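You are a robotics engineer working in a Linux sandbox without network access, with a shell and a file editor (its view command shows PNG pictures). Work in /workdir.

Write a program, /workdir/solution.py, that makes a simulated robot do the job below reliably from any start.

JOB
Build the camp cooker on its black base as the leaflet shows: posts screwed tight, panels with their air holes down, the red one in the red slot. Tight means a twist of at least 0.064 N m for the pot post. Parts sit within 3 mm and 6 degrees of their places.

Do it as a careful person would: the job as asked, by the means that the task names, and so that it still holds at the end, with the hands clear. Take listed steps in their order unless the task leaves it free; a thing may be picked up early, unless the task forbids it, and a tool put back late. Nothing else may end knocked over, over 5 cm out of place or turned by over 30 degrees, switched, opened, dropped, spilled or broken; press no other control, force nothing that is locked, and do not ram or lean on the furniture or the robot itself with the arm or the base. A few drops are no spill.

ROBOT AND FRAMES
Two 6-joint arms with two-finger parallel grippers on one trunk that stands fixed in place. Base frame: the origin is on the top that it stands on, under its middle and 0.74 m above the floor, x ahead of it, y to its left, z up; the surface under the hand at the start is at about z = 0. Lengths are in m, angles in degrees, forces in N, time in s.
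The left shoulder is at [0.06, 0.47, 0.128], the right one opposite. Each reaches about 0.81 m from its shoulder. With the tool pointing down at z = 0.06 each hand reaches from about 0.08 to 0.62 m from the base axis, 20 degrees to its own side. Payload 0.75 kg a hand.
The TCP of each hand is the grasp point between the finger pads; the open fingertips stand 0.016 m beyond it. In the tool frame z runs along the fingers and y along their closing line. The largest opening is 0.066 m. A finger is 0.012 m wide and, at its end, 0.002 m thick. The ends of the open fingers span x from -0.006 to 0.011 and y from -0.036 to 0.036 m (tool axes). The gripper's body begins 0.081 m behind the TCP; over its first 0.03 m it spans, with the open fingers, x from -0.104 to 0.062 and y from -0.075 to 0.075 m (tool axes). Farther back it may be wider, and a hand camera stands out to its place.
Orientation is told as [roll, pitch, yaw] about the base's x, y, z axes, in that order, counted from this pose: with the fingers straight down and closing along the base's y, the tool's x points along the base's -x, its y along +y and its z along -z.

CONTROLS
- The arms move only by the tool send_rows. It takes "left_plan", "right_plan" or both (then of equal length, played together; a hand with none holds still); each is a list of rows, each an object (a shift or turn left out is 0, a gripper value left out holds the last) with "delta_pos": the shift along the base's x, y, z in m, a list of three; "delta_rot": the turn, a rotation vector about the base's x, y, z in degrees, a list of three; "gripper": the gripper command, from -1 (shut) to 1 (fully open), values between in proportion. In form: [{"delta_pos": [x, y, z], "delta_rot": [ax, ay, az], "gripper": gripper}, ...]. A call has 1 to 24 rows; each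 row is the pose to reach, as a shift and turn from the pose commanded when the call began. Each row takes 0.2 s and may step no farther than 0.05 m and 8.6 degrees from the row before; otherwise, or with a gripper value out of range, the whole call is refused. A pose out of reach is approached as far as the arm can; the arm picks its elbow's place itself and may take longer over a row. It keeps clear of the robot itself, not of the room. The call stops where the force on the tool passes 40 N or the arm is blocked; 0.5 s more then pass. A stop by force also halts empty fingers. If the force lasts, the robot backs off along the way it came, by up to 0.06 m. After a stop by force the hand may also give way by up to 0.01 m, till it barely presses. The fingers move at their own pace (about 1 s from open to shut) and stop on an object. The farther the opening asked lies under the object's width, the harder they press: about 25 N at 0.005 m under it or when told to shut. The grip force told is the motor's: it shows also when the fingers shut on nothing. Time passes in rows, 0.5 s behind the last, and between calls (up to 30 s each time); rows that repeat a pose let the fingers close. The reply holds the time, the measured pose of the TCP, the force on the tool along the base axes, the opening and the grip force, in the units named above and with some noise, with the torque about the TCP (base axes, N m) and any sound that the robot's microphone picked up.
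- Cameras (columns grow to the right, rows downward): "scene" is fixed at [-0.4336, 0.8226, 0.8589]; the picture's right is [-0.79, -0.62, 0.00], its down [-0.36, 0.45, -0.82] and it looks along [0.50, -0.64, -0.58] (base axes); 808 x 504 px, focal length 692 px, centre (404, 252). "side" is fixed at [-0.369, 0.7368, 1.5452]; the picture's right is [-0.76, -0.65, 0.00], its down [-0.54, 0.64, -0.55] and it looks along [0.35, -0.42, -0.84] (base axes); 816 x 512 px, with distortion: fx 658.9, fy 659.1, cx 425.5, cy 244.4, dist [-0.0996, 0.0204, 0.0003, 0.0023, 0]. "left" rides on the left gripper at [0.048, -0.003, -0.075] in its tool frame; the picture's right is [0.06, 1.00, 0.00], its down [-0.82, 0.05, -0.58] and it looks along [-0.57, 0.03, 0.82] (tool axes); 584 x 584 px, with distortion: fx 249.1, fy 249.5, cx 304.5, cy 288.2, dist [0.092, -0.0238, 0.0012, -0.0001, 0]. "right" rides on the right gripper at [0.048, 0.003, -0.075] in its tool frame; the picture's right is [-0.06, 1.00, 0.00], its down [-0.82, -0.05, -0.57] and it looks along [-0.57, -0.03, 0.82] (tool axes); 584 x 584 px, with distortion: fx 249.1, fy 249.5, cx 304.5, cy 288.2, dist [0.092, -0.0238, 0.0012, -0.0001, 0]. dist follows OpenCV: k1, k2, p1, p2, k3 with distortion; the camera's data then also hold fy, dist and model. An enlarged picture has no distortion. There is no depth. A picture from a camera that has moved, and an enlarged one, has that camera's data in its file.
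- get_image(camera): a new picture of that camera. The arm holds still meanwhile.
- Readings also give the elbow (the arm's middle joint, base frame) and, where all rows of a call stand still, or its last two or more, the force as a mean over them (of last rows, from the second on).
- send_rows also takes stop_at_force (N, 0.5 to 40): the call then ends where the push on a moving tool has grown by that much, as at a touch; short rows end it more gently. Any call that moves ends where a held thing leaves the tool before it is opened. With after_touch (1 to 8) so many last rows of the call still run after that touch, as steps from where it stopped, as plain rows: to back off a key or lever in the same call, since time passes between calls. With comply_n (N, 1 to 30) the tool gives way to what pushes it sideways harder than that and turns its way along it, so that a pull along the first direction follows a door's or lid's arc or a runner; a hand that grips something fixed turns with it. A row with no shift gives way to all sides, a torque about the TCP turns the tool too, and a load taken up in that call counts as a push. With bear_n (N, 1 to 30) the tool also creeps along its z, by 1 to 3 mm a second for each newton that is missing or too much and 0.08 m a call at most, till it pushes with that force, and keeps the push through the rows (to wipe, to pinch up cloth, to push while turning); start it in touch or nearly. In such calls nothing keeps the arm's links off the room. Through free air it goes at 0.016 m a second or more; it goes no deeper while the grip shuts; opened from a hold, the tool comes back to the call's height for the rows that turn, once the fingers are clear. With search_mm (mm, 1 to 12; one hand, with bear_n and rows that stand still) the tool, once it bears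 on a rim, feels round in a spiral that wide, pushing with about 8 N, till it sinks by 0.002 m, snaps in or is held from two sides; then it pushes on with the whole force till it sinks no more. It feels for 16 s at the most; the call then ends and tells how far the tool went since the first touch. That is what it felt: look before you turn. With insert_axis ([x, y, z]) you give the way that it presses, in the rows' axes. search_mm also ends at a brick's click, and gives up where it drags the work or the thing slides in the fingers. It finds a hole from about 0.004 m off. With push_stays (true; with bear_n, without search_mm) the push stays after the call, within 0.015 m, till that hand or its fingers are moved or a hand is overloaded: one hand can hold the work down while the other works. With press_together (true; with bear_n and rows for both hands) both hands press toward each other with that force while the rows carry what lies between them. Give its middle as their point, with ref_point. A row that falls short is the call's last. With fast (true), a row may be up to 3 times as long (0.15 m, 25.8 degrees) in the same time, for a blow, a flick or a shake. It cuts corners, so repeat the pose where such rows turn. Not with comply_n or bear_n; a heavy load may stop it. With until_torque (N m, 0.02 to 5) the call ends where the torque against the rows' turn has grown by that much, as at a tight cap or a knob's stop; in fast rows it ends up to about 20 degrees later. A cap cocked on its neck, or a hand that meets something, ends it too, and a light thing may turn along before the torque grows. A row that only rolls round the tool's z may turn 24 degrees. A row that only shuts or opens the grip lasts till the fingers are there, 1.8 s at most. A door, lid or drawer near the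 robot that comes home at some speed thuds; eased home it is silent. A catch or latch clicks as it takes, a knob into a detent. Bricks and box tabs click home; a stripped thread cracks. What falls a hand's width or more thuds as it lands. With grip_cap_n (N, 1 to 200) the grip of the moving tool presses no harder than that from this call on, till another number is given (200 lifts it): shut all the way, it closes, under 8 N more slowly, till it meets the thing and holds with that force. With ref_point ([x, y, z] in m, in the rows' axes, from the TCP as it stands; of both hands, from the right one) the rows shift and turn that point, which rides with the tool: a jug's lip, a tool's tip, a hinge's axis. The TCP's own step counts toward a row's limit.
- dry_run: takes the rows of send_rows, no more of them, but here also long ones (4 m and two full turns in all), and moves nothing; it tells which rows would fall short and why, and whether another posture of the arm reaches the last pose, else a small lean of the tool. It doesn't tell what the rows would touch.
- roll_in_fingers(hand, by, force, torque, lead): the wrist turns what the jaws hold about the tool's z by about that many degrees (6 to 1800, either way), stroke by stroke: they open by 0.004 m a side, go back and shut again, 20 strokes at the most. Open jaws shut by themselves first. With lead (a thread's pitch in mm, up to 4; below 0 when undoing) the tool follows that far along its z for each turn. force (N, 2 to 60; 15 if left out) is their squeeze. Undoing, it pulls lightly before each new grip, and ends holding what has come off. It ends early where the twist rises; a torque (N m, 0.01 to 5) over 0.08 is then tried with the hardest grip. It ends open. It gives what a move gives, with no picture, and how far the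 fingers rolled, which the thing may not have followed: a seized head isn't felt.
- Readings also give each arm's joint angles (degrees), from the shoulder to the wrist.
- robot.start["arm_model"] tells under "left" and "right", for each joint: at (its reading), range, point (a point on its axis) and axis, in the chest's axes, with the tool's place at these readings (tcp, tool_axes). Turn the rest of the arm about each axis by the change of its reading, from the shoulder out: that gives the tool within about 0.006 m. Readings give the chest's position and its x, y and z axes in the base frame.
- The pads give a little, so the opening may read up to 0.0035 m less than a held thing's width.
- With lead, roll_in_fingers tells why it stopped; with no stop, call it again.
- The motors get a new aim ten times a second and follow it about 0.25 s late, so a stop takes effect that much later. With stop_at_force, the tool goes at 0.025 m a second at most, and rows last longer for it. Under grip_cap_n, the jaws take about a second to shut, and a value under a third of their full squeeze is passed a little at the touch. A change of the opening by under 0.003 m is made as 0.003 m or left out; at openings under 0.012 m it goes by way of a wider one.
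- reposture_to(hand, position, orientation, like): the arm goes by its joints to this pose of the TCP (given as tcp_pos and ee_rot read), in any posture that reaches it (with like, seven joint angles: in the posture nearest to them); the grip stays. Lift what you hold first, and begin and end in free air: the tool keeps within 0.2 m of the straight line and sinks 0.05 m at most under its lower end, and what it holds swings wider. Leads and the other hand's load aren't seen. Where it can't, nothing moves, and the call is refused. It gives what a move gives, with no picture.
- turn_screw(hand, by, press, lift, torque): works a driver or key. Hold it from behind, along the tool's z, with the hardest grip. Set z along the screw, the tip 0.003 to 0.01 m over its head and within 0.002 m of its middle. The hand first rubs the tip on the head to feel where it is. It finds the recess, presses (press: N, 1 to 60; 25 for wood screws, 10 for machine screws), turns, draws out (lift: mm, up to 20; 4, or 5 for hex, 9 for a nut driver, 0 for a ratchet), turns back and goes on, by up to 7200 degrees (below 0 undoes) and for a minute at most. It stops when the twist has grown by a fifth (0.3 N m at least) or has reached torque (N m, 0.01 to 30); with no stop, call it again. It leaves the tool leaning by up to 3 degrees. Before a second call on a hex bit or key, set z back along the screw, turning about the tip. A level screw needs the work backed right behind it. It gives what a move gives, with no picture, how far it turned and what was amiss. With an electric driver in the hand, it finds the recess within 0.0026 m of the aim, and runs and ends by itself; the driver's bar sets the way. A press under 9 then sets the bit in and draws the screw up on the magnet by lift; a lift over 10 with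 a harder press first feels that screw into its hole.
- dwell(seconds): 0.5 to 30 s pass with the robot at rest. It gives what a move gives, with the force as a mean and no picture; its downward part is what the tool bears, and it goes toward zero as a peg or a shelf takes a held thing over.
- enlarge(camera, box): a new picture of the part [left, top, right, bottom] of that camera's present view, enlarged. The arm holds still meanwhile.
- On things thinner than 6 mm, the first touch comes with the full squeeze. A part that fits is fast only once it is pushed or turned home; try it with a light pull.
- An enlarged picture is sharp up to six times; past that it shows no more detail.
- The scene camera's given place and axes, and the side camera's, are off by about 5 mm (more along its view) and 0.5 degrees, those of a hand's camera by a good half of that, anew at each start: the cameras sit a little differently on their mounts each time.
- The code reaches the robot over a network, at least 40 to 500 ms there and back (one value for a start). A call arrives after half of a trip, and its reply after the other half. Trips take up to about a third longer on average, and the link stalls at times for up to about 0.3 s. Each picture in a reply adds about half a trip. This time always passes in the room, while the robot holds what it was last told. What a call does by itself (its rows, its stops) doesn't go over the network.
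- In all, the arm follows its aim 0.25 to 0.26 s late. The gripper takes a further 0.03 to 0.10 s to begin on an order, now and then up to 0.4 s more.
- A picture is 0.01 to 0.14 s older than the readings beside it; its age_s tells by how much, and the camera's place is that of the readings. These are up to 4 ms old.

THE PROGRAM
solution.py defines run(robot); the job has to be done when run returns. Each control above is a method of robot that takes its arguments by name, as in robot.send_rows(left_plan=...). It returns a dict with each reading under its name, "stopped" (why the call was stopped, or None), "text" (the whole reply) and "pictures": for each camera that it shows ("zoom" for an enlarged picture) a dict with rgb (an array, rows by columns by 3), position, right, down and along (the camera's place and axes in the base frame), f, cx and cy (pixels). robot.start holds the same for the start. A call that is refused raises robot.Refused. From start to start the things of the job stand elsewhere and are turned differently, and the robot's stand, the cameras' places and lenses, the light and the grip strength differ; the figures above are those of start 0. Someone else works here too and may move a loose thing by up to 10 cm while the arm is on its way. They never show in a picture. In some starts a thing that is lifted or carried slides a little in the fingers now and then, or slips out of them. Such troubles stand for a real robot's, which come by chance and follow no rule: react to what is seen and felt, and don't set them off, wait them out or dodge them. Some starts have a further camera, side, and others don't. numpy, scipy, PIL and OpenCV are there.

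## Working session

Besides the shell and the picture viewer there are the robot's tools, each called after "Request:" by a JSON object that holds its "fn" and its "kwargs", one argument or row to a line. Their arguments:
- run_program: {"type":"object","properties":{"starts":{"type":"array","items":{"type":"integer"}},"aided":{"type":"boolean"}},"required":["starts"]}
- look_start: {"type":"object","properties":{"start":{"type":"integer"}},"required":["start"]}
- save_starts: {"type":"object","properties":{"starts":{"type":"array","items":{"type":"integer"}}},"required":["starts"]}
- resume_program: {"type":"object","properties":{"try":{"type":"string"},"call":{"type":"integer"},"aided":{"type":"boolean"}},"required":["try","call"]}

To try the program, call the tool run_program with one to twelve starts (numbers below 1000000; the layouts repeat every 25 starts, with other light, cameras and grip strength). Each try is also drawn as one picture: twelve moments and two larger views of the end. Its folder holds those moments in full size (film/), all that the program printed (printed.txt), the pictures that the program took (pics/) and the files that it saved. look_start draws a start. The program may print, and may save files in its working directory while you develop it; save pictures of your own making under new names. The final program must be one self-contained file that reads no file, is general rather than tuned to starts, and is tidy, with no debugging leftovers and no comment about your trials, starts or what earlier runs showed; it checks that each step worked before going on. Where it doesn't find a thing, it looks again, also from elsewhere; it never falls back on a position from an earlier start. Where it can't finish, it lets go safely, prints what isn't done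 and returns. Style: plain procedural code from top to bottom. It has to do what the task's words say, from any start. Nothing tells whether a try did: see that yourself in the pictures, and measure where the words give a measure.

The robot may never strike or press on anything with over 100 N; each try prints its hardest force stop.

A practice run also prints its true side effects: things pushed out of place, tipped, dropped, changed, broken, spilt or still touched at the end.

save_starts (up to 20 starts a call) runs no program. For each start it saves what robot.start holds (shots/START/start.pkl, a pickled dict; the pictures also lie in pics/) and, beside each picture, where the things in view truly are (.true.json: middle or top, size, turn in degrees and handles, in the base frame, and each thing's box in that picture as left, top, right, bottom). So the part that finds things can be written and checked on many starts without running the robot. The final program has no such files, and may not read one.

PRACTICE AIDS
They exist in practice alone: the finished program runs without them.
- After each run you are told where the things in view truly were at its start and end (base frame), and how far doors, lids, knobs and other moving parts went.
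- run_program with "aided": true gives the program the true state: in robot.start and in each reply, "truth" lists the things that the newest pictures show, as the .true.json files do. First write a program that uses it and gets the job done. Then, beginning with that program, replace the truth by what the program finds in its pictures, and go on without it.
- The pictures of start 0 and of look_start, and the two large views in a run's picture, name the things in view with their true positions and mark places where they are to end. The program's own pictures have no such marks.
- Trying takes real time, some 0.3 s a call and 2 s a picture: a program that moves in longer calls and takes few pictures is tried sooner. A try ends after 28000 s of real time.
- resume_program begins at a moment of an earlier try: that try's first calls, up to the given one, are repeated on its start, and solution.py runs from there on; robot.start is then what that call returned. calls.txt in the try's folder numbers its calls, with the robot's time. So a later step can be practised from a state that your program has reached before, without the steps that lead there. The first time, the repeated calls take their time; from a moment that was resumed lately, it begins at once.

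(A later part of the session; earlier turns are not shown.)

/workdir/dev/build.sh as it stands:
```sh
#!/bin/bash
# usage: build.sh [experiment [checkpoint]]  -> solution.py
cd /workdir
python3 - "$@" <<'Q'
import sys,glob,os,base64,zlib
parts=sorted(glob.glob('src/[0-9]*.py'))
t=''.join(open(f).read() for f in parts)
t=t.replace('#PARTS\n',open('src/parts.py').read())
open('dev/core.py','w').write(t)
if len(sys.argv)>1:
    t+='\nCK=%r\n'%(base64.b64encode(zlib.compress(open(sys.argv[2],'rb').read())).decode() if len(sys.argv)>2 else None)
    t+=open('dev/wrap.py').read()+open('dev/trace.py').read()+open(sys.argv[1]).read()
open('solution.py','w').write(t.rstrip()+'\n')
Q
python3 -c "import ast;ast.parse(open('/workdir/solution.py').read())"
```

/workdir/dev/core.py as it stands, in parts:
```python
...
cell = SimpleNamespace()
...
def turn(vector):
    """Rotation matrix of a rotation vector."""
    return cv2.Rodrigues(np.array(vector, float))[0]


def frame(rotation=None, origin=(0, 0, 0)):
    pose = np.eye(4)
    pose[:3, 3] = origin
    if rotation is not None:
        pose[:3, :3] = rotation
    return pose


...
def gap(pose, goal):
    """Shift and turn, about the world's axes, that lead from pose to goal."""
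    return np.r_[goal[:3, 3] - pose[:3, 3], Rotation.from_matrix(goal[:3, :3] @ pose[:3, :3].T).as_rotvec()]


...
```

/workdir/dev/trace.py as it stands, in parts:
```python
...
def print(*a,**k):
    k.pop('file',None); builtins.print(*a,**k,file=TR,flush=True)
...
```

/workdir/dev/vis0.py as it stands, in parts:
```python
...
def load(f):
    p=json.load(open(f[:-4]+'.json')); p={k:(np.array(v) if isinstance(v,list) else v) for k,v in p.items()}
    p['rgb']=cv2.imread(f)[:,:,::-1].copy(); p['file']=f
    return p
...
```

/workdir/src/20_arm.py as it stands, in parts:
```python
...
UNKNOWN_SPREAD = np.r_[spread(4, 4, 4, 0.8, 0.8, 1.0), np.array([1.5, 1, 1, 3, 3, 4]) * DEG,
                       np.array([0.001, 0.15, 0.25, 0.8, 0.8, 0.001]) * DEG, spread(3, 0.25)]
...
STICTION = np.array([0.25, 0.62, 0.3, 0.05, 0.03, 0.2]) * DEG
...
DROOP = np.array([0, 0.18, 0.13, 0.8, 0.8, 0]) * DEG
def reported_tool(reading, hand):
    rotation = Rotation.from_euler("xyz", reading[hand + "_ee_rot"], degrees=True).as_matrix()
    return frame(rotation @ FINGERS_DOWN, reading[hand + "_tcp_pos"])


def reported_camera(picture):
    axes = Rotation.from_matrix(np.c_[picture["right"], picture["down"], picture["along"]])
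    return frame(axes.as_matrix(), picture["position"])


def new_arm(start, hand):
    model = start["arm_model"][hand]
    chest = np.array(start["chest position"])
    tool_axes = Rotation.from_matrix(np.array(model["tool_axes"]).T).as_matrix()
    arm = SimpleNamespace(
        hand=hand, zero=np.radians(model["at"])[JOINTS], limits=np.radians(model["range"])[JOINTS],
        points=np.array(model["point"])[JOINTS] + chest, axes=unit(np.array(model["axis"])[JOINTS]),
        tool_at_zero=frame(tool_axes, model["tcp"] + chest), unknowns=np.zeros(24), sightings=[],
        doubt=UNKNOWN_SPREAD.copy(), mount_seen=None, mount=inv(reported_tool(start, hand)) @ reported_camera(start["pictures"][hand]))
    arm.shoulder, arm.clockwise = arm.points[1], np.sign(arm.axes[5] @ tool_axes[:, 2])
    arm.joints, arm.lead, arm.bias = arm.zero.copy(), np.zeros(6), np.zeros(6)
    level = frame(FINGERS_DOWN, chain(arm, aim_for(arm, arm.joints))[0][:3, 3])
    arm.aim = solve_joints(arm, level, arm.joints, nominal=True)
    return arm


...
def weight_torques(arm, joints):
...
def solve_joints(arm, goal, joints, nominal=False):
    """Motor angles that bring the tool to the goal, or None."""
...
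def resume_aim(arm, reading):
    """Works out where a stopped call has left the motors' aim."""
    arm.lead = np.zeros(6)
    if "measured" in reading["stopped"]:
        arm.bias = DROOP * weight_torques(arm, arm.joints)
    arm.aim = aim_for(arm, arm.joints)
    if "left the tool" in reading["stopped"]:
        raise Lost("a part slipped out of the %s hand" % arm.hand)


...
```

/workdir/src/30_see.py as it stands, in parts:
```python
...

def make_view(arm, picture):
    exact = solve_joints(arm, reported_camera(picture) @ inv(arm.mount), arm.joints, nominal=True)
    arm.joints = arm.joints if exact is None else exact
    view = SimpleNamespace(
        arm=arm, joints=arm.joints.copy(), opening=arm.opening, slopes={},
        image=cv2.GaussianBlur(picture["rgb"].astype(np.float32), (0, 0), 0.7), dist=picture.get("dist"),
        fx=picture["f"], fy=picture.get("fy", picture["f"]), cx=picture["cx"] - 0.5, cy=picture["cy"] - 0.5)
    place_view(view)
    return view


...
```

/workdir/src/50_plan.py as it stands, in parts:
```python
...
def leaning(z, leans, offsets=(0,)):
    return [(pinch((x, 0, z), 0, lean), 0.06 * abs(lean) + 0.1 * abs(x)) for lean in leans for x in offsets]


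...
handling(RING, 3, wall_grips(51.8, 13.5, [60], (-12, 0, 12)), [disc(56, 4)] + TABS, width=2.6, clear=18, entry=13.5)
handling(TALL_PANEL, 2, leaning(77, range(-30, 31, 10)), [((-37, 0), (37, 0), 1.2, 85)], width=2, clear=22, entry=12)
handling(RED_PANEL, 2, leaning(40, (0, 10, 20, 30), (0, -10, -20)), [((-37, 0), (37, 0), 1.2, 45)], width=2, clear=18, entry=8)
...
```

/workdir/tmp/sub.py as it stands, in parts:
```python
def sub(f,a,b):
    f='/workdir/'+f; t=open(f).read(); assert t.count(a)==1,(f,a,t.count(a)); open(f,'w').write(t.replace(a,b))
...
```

```bash
cd /workdir && cat tmp/sub.py && cat > tmp/ed1.py <<'E'
from sub import *
# --- camera place vs. tool reading
sub('src/30_see.py','''def make_view(arm, picture):
    exact = solve_joints(arm, reported_camera(picture) @ inv(arm.mount), arm.joints, nominal=True)
''','''def tool_in_picture(arm, picture):
    """The tool's reading at the time of a picture. The camera's place has offsets of its own, which are learnt on the way."""
    tool = reported_camera(picture) @ inv(arm.mount)
    slopes = np.c_[np.eye(3), tool[:3, :3]]
    arm.squares += slopes.T @ slopes
    arm.products += slopes.T @ gap(tool, reported_tool(cell.reading, arm.hand)).reshape(2, 3).T
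    move, swing = (slopes @ np.linalg.solve(arm.squares, arm.products)).T
    return frame(turn(swing) @ tool[:3, :3], tool[:3, 3] + move)


def make_view(arm, picture):
    exact = solve_joints(arm, tool_in_picture(arm, picture), arm.joints, nominal=True)
''')
sub('src/20_arm.py','''        doubt=UNKNOWN_SPREAD.copy(), mount_seen=None, mount=inv(reported_tool(start, hand)) @ reported_camera(start["pictures"][hand]))
''','''        doubt=UNKNOWN_SPREAD.copy(), squares=0.05 * np.eye(6), products=np.zeros((6, 2)), mount_seen=None,
        mount=inv(reported_tool(start, hand)) @ reported_camera(start["pictures"][hand]))
''')
sub('src/20_arm.py','''    arm.lead = np.zeros(6)
    if "measured" in reading["stopped"]:
        arm.bias = DROOP * weight_torques(arm, arm.joints)
''','''    if "measured" in reading["stopped"]:
        arm.lead, arm.bias = STICTION * [0, 1, -1, 0, 0, 0], np.zeros(6)
''')
sub('src/50_plan.py','leaning(77, range(-30, 31, 10))','leaning(77, (0, 10, 20, 30))')
E
cd tmp && python3 - <<'E'
import os; os.chdir('/workdir'); import sys; sys.path.insert(0,'/workdir/tmp'); exec(open('tmp/ed1.py').read())
E
cd /workdir && dev/build.sh && cd dev && python3 planchk.py 0 5 | cut -c1-220
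```

```text
def sub(f,a,b):
    f='/workdir/'+f; t=open(f).read(); assert t.count(a)==1,(f,a,t.count(a)); open(f,'w').write(t.replace(a,b))
def between(f,a,b,new):
    f='/workdir/'+f; t=open(f).read(); i=t.index(a); j=t.index(b,i) if b else len(t); open(f,'w').write(t[:i]+new+t[j:])
start 0 [ 0.34 -0.06] 15
post       right cost   1.0 pick head    75 tilt  16 elb  54 roll   -6 room [35.61 38.42 46.8 ] | put head    60 tilt  16 elb 103 roll   -5 room [36. 36. 36.] 0.2s
post       left  cost   1.8 pick head   -90 tilt  22 elb 122 roll  -54 room [16.84 22.27 27.69] | put head   -60 tilt  22 elb  57 roll   -2 room [35.63 36.18 37.1 ] 0.2s
post       left  cost   0.7 pick head   -45 tilt  10 elb 124 roll    9 room [51.62 58.83 60.94] | put head   -60 tilt  10 elb  67 roll    3 room [36.46 36.46 36.46] 0.2s
pan        right cost  14.8 pick head    73 tilt   0 elb 106 roll    7 room [24.48 59.83 71.06] | put head    90 tilt   0 elb  81 roll  -30 room [3.9  4.98 5.61] 0.7s
stove      right cost  12.8 pick head    30 tilt  18 elb  71 roll    3 room [39.47 39.71 46.1 ] | put head    -0 tilt  18 elb  61 roll   49 room [1.73 9.25 9.25] 0.2s
cover      right cost  16.3 pick head    45 tilt   0 elb 111 roll   -3 room [28.   30.57 31.69] | put head    30 tilt   0 elb  72 roll   26 room [-0.6  11.06 11.28] 0.1s
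ring       right cost   0.3 pick head    40 tilt   0 elb 148 roll    8 room [54.48 93.5  98.78] | put head    90 tilt   0 elb  77 roll  -28 room [23.76 26.03 26.57] 0.1s
tall panel NONE
tall panel left  cost   8.8 pick head    -0 tilt  30 elb 111 roll   69 room [14.42 49.17 58.79] | put head   -30 tilt  30 elb  44 roll   49 room [ 9.82 11.78 12.39] 0.0s
tall panel left  cost   5.9 pick head    -0 tilt  30 elb 118 roll   65 room [14.42 49.17 85.45] | put head   -90 tilt  30 elb  50 roll  -46 room [ 9.82 11.78 12.39] 0.0s
tall panel left  cost   4.2 pick head    -0 tilt  10 elb 110 roll   34 room [ 17.73 112.81 123.75] | put head   -30 tilt  10 elb  59 roll   28 room [ 6.68 10.74 31.03] 0.1s
tall panel left  cost   2.8 pick head    -0 tilt   0 elb 107 roll   22 room [134.47 137.53 151.8 ] | put head  -150 tilt   0 elb  63 roll  -87 room [10.74 11.2  12.24] 0.1s
red panel  left  cost  29.9 pick head    -0 tilt  30 elb  98 roll   80 room [12.09 25.24 26.88] | put head   -90 tilt  30 elb  92 roll  -40 room [-1.11  1.96  9.07] 0.2s
pot        right cost   0.2 pick head    60 tilt   0 elb 114 roll  -35 room [56.19 62.76 86.1 ] | put head    60 tilt   0 elb  60 roll    1 room [33.2 39.7 41.7] 0.5s
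lid        left  cost   4.4 pick head   -46 tilt  25 elb 161 roll   14 room [209.08 225.08 229.18] | put head   -60 tilt  25 elb  56 roll    3 room [ 6.18 26.26 57.98] 0.1s
start 5 [ 0.34 -0.01] 15
post       left  cost   0.8 pick head   -75 tilt  10 elb 113 roll  -21 room [20.83 23.03 43.34] | put head   -60 tilt  10 elb  55 roll    4 room [36.46 36.46 42.92] 0.2s
post       left  cost   0.9 pick head   -75 tilt  10 elb 123 roll  -28 room [20.83 23.03 46.61] | put head   -60 tilt  10 elb  55 roll   -5 room [36.46 36.46 37.13] 0.2s
post       left  cost   0.0 pick head   -45 tilt   0 elb 124 roll    1 room [46.52 46.62 55.58] | put head   -60 tilt   0 elb  70 roll   -0 room [37.11 37.11 37.4 ] 0.2s
pan        right cost  14.7 pick head    78 tilt   0 elb 107 roll   -0 room [31.25 61.22 63.49] | put head    90 tilt   0 elb  66 roll  -27 room [3.9  4.98 5.61] 0.9s
stove      right cost  16.8 pick head    -0 tilt  18 elb  97 roll   54 room [21.5  35.62 35.97] | put head    60 tilt  18 elb  82 roll   -1 room [1.27 7.15 7.15] 0.2s
cover      right cost  16.7 pick head    21 tilt   0 elb  94 roll   26 room [17.87 21.75 24.22] | put head    30 tilt   0 elb  54 roll   29 room [-0.6  11.06 11.28] 0.1s
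ring       right cost   0.3 pick head    40 tilt   0 elb 141 roll   15 room [49.11 90.5  99.4 ] | put head    30 tilt   0 elb  60 roll   24 room [23.76 26.03 26.57] 0.1s
tall panel NONE
tall panel left  cost   4.2 pick head    -0 tilt  20 elb 112 roll   50 room [14.49 49.29 59.94] | put head   -30 tilt  20 elb  55 roll   44 room [10.74 11.64 12.31] 0.1s
tall panel left  cost   4.2 pick head    -0 tilt  20 elb 118 roll   43 room [14.49 49.29 91.18] | put head   -90 tilt  20 elb  55 roll  -44 room [10.74 11.64 12.31] 0.1s
tall panel left  cost   3.0 pick head    -0 tilt   0 elb 107 roll   22 room [ 17.73  94.25 112.  ] | put head   -30 tilt   0 elb  62 roll   22 room [ 7.67 10.74 28.06] 0.1s
tall panel left  cost   2.7 pick head    -0 tilt   0 elb 110 roll   15 room [ 94.02 112.24 151.8 ] | put head  -150 tilt   0 elb  79 roll  -90 room [10.74 11.2  12.24] 0.1s
red panel  left  cost  29.9 pick head    -0 tilt  30 elb 108 roll   80 room [12.09 25.24 26.88] | put head   -90 tilt  30 elb 103 roll  -47 room [-1.11  1.96  9.07] 0.2s
pot        right cost   0.9 pick head   120 tilt   0 elb 113 roll  -93 room [102.33 109.04 127.  ] | put head   120 tilt   0 elb  57 roll  -58 room [33.2 39.7 41.7] 0.4s
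lid        left  cost   3.2 pick head   -25 tilt  15 elb 154 roll    2 room [181.66 189.67 192.73] | put head   -60 tilt  15 elb  57 roll   -0 room [ 6.77 26.35 58.57] 0.1s
```

```bash
cd /workdir && python3 - <<'E'
import pickle,glob,numpy as np,re
for f in sorted(glob.glob('/workdir/runs/032*/log.pkl')):
    d=pickle.load(open(f,'rb'))
    b=[(x['share'],x['count']) for x in d['fits'] if x['thing']=='base' and x['n']>60]
    s=np.array(b); print(f[-18:-8],len(b),'share pct',np.percentile(s[:,0],[0,5,25,50]).round(2),'count',np.percentile(s[:,1],[0,5,25,50]).round(0), [(round(a,2),c) for a,c in b if a<0.66][:8])
E
grep -h "look_for" runs/*/trace.txt | grep -v "panel" | cut -c1-100
```

```text
2_start100 69 share pct [0.6  0.7  0.89 0.93] count [ 50. 112. 153. 203.] [(0.6, 57)]
2_start103 81 share pct [0.71 0.79 0.9  0.95] count [ 55. 106. 161. 215.] []
2_start105 22 share pct [0.41 0.43 0.93 0.97] count [112. 117. 209. 246.] [(0.46, 112), (0.43, 119), (0.43, 117), (0.41, 119)]
2_start106 106 share pct [0.61 0.75 0.93 0.98] count [ 56.  98. 165. 214.] [(0.65, 106), (0.64, 74), (0.61, 67), (0.65, 80)]
2_start109 1 share pct [0.93 0.93 0.93 0.93] count [303. 303. 303. 303.] []
2_start113 82 share pct [0.53 0.79 0.92 0.95] count [ 85. 105. 158. 230.] [(0.53, 85)]
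2_start120 52 share pct [0.49 0.8  0.92 0.94] count [ 62.  91. 165. 233.] [(0.49, 65)]
2_start123 67 share pct [0.63 0.76 0.86 0.92] count [ 61.  94. 142. 208.] [(0.65, 110), (0.63, 84)]
 look_for post c140 t246 [ 0.3  -0.04  0.02]
    look_for(part, spot)
  File "solution.py", line 1091, in look_for
 look_for stove c303 t691 [ 0.45 -0.22  0.01]
    look_for(part, spot)
  File "solution.py", line 1092, in look_for
    look_for(part, spot)
  File "solution.py", line 1092, in look_for
    look_for(part, None)
  File "solution.py", line 1120, in look_for
    look_for(part, None)
  File "solution.py", line 1120, in look_for
    look_for(part, None)
  File "solution.py", line 1120, in look_for
 look_for post c82 t187 [ 0.31 -0.09  0.06]
    look_for(part, spot)
  File "solution.py", line 1120, in look_for
    look_for(part, None)
  File "solution.py", line 1120, in look_for
 look_for pan c282 t605 [ 0.19 -0.19  0.  ]
 look_for ring c349 t728 None
    look_for(part, None)
  File "solution.py", line 1120, in look_for
```

```bash
cd /workdir && wc -l src/*.py dev/*.py && cat src/00_head.py src/10_geom.py src/20_arm.py
```

```text
    32 src/00_head.py
    81 src/10_geom.py
   219 src/20_arm.py
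   320 src/30_see.py
   151 src/40_cal.py
   160 src/50_plan.py
   122 src/55_find.py
   274 src/60_move.py
   129 src/70_job.py
    48 src/parts.py
  1535 dev/core.py
    27 dev/droop.py
    20 dev/e1.py
    26 dev/e10.py
    39 dev/e11.py
    39 dev/e12.py
    48 dev/e13.py
    48 dev/e14.py
    50 dev/e15.py
    63 dev/e16.py
    11 dev/e17.py
    53 dev/e18.py
    31 dev/e19.py
    36 dev/e2.py
    19 dev/e3.py
    35 dev/e4.py
    24 dev/e5.py
    29 dev/e6.py
    20 dev/e7.py
    41 dev/e8.py
    57 dev/e9.py
    41 dev/fitarm.py
    42 dev/fitbase.py
    26 dev/fitbase2.py
    14 dev/fitbase3.py
    62 dev/fitfing.py
     8 dev/fits.py
    62 dev/geo.py
    38 dev/kin.py
    30 dev/off.py
    32 dev/planchk.py
    18 dev/replay.py
    42 dev/trace.py
   124 dev/vis0.py
    69 dev/wrap.py
    17 dev/x1.py
    35 dev/x2.py
    14 dev/x3.py
    44 dev/xlib.py
  4505 total
"""Builds the camp cooker with two soft arms, guided by the hand cameras."""
import itertools
from types import SimpleNamespace

import cv2
import numpy as np
from numpy.linalg import inv, norm
from scipy.spatial import ConvexHull
from scipy.spatial.transform import Rotation

MM = 0.001
DEG = np.pi / 180
FINGERS_DOWN = np.diag([-1.0, 1.0, -1.0])
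JOINTS = [0, 1, 3, 4, 5, 6]
WIDEST = 0.066
TIP = 0.0166
PAD = np.array([0.003, 0, 0.010])
MAT = 0.009
TRUNK = 0.05

cell = SimpleNamespace()
dice = np.random.default_rng(0)


class Trouble(Exception):
    """A step did not work."""


class Lost(Trouble):
    """A part is not where it was: somebody has moved it, or it has slipped out of the fingers."""


# ---------------------------------------------------------------- geometry


def turn(vector):
    """Rotation matrix of a rotation vector."""
    return cv2.Rodrigues(np.array(vector, float))[0]


def frame(rotation=None, origin=(0, 0, 0)):
    pose = np.eye(4)
    pose[:3, 3] = origin
    if rotation is not None:
        pose[:3, :3] = rotation
    return pose


def shift(x=0.0, y=0.0, z=0.0):
    return frame(origin=(x, y, z))


def spin(angle):
    """A turn about z."""
    return frame(turn([0, 0, angle]))


def twist(six):
    return frame(turn(six[3:]), six[:3])


def untwist(pose):
    return np.r_[pose[:3, 3], Rotation.from_matrix(pose[:3, :3]).as_rotvec()]


def gap(pose, goal):
    """Shift and turn, about the world's axes, that lead from pose to goal."""
    return np.r_[goal[:3, 3] - pose[:3, 3], Rotation.from_matrix(goal[:3, :3] @ pose[:3, :3].T).as_rotvec()]


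def apply(pose, points):
    return np.asarray(points) @ pose[:3, :3].T + pose[:3, 3]


def unit(vector):
    return vector / (norm(vector, axis=-1, keepdims=True) + 1e-12)


def wrap(angle, period=2 * np.pi):
    return (angle + period / 2) % period - period / 2


def bearing(vector):
    return np.arctan2(vector[1], vector[0])


def tilt_of(pose):
    return np.arccos(np.clip(pose[2, 2], -1, 1))


def spread(*values):
    """Six standard deviations from millimetres and degrees, given as (shift, turn) or all six."""
    values = np.repeat(values, 6 // len(values))
    return values * [MM, MM, MM, DEG, DEG, DEG]


def righted(pose, axis=(0, 0, 1)):
    """The pose turned the shortest way, about its origin, so that its z lies along the axis."""
    cross = np.cross(pose[:3, 2], axis)
    angle = np.arctan2(norm(cross), pose[:3, 2] @ axis)
    return frame(turn(unit(cross) * angle) @ pose[:3, :3], pose[:3, 3])


def hand_pose(point, heading, lean=0.0, bank=0.0):
    """Fingers down, the camera looking toward the heading; lean swings the fingertips that way."""
    return frame(turn([0, 0, heading]) @ turn([0, -lean, 0]) @ turn([bank, 0, 0]) @ FINGERS_DOWN, point)


def jacobian(function, x):
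    value = function(x)
    return value, np.array([(function(x + 1e-5 * e) - value) / 1e-5 for e in np.eye(len(x))]).T


# ---------------------------------------------------------------- the arms

# Unknowns of an arm: its stand (6), joint zeros (6), sag under weight (6), camera mount (6).
UNKNOWN_SPREAD = np.r_[spread(4, 4, 4, 0.8, 0.8, 1.0), np.array([1.5, 1, 1, 3, 3, 4]) * DEG,
                       np.array([0.001, 0.15, 0.25, 0.8, 0.8, 0.001]) * DEG, spread(3, 0.25)]
# How far a motor's aim has to lead its joint before the joint moves.
STICTION = np.array([0.25, 0.62, 0.3, 0.05, 0.03, 0.2]) * DEG
# How far a joint hangs behind its motor's aim for each newton metre of weight.
DROOP = np.array([0, 0.18, 0.13, 0.8, 0.8, 0]) * DEG


def reported_tool(reading, hand):
    rotation = Rotation.from_euler("xyz", reading[hand + "_ee_rot"], degrees=True).as_matrix()
    return frame(rotation @ FINGERS_DOWN, reading[hand + "_tcp_pos"])


def reported_camera(picture):
    axes = Rotation.from_matrix(np.c_[picture["right"], picture["down"], picture["along"]])
    return frame(axes.as_matrix(), picture["position"])


def new_arm(start, hand):
    model = start["arm_model"][hand]
    chest = np.array(start["chest position"])
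    tool_axes = Rotation.from_matrix(np.array(model["tool_axes"]).T).as_matrix()
    arm = SimpleNamespace(
        hand=hand, zero=np.radians(model["at"])[JOINTS], limits=np.radians(model["range"])[JOINTS],
        points=np.array(model["point"])[JOINTS] + chest, axes=unit(np.array(model["axis"])[JOINTS]),
        tool_at_zero=frame(tool_axes, model["tcp"] + chest), unknowns=np.zeros(24), sightings=[],
        doubt=UNKNOWN_SPREAD.copy(), squares=0.05 * np.eye(6), products=np.zeros((6, 2)), mount_seen=None,
        mount=inv(reported_tool(start, hand)) @ reported_camera(start["pictures"][hand]))
    arm.shoulder, arm.clockwise = arm.points[1], np.sign(arm.axes[5] @ tool_axes[:, 2])
    arm.joints, arm.lead, arm.bias = arm.zero.copy(), np.zeros(6), np.zeros(6)
    level = frame(FINGERS_DOWN, chain(arm, aim_for(arm, arm.joints))[0][:3, 3])
    arm.aim = solve_joints(arm, level, arm.joints, nominal=True)
    return arm


def chain(arm, joints):
    """Nominal tool pose, with every joint's axis and a point on it."""
    pose, axes, points = np.eye(4), [], []
    for axis, point, angle in zip(arm.axes, arm.points, joints - arm.zero):
        axes.append(pose[:3, :3] @ axis)
        points.append(apply(pose, point))
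        rotation = turn(axis * angle)
        pose = pose @ frame(rotation, point - rotation @ point)
    return pose @ arm.tool_at_zero, np.array(axes), np.array(points)


def motion_matrix(arm, joints, point=None):
    """Shift of a point riding on the tool, and the tool's turn, per turn of each joint."""
    pose, axes, points = chain(arm, joints)
    return np.r_[np.cross(axes, (pose[:3, 3] if point is None else point) - points).T, axes.T]


def weight_torques(arm, joints):
    pose, axes, points = chain(arm, joints)
    links = [(1, 8.0, (points[1] + points[2]) / 2), (2, 7.0, (points[2] + points[4]) / 2),
             (5, 9.0, apply(pose, [0, 0, -0.12]))]
    torques = np.zeros(6)
    for last, weight, centre in links:
        lever = centre - points
        torques[:last + 1] += (weight * (axes[:, 1] * lever[:, 0] - axes[:, 0] * lever[:, 1]))[:last + 1]
    return torques


def true_tool(arm, joints=None, unknowns=None, torques=None):
    """Where the tool really is at these motor angles."""
    joints = arm.joints if joints is None else joints
    unknowns = arm.unknowns if unknowns is None else unknowns
    torques = weight_torques(arm, joints) if torques is None else torques
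    stand = shift(*arm.shoulder) @ twist(unknowns[:6]) @ shift(*-arm.shoulder)
    return stand @ chain(arm, joints + unknowns[6:12] + unknowns[12:18] * torques)[0]


def true_mount(arm, unknowns=None):
    return twist((arm.unknowns if unknowns is None else unknowns)[18:]) @ arm.mount


def solve_joints(arm, goal, joints, nominal=False):
    """Motor angles that bring the tool to the goal, or None."""
    joints = np.array(joints, float)
    for _ in range(30):
        error = gap(chain(arm, joints)[0] if nominal else true_tool(arm, joints), goal)
        if np.abs(error).max() < 1e-5:
            return joints
        step = np.linalg.solve(motion_matrix(arm, joints), error)
        joints += step * min(1.0, 0.4 / np.abs(step).max())
    return None


def has_room(arm, joints, elbow):
    """Whether every joint is clear of its stops, and the elbow bent by so many degrees and not swung far out."""
    low, high = arm.limits.T + np.array([[5, 45, elbow - 2, 5, 4, 6], [-5, -4, -10, -5, -4, -6]]) * DEG
    if joints is None or np.any(joints < low) or np.any(joints > high):
        return False
    return abs(chain(arm, joints)[2][2, 1]) < abs(arm.shoulder[1]) + 0.115


def posture(arm, goal, elbow=19):
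    """Motor angles for the goal, or None."""
    outward = bearing(goal[:3, 3] - goal[:3, 2] * 0.2 - arm.shoulder)
    guess = np.array([0, 20, 65, 0, 95, 0]) * DEG
    guess[0] = arm.zero[0] + arm.axes[0, 2] * wrap(outward - bearing(arm.points[4] - arm.shoulder))
    pose, axes, _ = chain(arm, guess)
    guess[5] = wrap(gap(pose, righted(goal, pose[:3, 2]))[3:] @ axes[5])
    joints = solve_joints(arm, goal, guess)
    if joints is not None:
        joints[5] = wrap(joints[5])
    return joints if has_room(arm, joints, elbow) else None


def take_reading(reading):
    """Notes a reply; the joints are taken from their own readings and the tool's pose together."""
    cell.reading = reading
    for arm in cell.arms:
        rough = np.radians(reading[arm.hand + "_joint angles"])[JOINTS]
        weights = 1 / spread(0.07, 0.04)
        error = gap(chain(arm, rough)[0], reported_tool(reading, arm.hand))
        slopes = np.r_[weights[:, None] * motion_matrix(arm, rough), np.eye(6) / (0.06 * DEG)]
        arm.joints = rough + np.linalg.lstsq(slopes, np.r_[weights * error, np.zeros(6)], rcond=None)[0]
        arm.opening = reading[arm.hand + "_gripper_width"]
        arm.force = np.array(reading[arm.hand + "_contact_force"])


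def aim_for(arm, joints):
    """What the motors have to be told for the joints to rest at these angles."""
    return joints - DROOP * weight_torques(arm, joints) + arm.lead + arm.bias


def send_path(arm, path, learn=1.0, **options):
    """Takes the joints along the path, leading each motor by its friction. Tells whether all rows ran."""
    aims, previous = [], arm.joints
    for joints in path:
        arm.lead = np.clip(arm.lead + STICTION * (joints - previous) / (0.04 * DEG), -STICTION, STICTION)
        aims.append(aim_for(arm, joints))
        previous = joints
    for first in range(0, len(aims), 24):
        origin, batch = chain(arm, arm.aim)[0], aims[first:first + 24]
        steps = [gap(origin, chain(arm, aim)[0]) for aim in batch]
        rows = [{"delta_pos": s[:3].tolist(), "delta_rot": np.degrees(s[3:]).tolist()} for s in steps]
        reading = cell.robot.send_rows(**{arm.hand + "_plan": rows}, **options)
        take_reading(reading)
        arm.aim = batch[-1]
        if reading["stopped"]:
            resume_aim(arm, reading)
            return False
    arm.bias = arm.bias + learn * (path[-1] - arm.joints)
    return True


def resume_aim(arm, reading):
    """Works out where a stopped call has left the motors' aim."""
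    if "measured" in reading["stopped"]:
        arm.lead, arm.bias = STICTION * [0, 1, -1, 0, 0, 0], np.zeros(6)
    arm.aim = aim_for(arm, arm.joints)
    if "left the tool" in reading["stopped"]:
        raise Lost("a part slipped out of the %s hand" % arm.hand)


def straight_path(arm, start, goal, pace):
    """Motor angles along as straight a line of the tool as the arm allows, eased at both ends."""
    poses = [chain(arm, start + (goal - start) * t)[0] for t in np.linspace(0, 1, 5)]
    length, swing = sum(norm(gap(a, b).reshape(2, 3), axis=1) for a, b in zip(poses, poses[1:]))
    count = int(1.6 * max(length / pace, swing / (7 * DEG))) + 2
    shares = 0.5 - 0.5 * np.cos(np.pi * np.arange(1, count + 1) / count)
    curved = start + (goal - start) * shares[:, None]
    for straightness in (1, 0.6, 0.3):
        path = []
        for t, joints in zip(shares, curved):
            pose = chain(arm, joints)[0]
            pose[:3, 3] += straightness * (poses[0][:3, 3] * (1 - t) + poses[-1][:3, 3] * t - pose[:3, 3])
            path.append(solve_joints(arm, pose, joints, nominal=True))
        if all(has_room(arm, joints, 16) for joints in path):
            return path
    return list(curved)


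def travel(arm, *goals, pace=0.04):
    """Moves through the poses in free air, to within some millimetres."""
    path = [arm.joints]
    for goal in goals:
        joints = posture(arm, goal)
        if joints is None:
            raise Trouble("the %s hand cannot reach %s" % (arm.hand, goal[:3, 3].round(3)))
        path += straight_path(arm, path[-1], joints, pace)
    if not send_path(arm, path[1:]):
        raise Trouble("the %s hand was stopped on its way" % arm.hand)


def settle(arm, goal, point=PAD, within=1.2 * MM, tries=3):
    """Nudges the tool onto the goal in free air; a point riding on it counts most. The wrist does the finest part."""
    weights = np.array([1, 1, 0.5, 0.06, 0.06, 0.04])
    for _ in range(tries):
        error = gap(true_tool(arm) @ shift(*point), goal @ shift(*point))
        if not within < norm(weights * error) < 0.015:
            break
        motion = motion_matrix(arm, arm.joints, apply(chain(arm, arm.joints)[0], point))
        step = np.linalg.solve(motion, error)
        free = np.abs(step) > np.array([0.08, 0.12, 0.12, 0, 0, 0]) * DEG
        step[~free] = 0
        step[free] = np.linalg.lstsq(weights[:, None] * motion[:, free], weights * error, rcond=None)[0]
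        send_path(arm, [arm.joints + step * share for share in (0.6, 1)], np.array([1, 1, 1, 0.6, 0.5, 0.8]) * free)


def creep(arm, goal, learn=1.0, pace=0.005, **options):
    """A slow, straight move near things. Tells whether it ran to its end."""
    joints = solve_joints(arm, goal, arm.joints)
    if not has_room(arm, joints, 14):
        raise Trouble("the %s hand cannot reach %s" % (arm.hand, goal[:3, 3].round(3)))
    return send_path(arm, straight_path(arm, arm.joints, joints, pace), learn, **options)


def set_opening(arm, width, **options):
    """Opens or shuts the fingers and waits for them."""
    row = {"gripper": float(np.clip(2 * width / WIDEST - 1, -1, 1))}
    take_reading(cell.robot.send_rows(**{arm.hand + "_plan": [row, row, row]}, **options))
```

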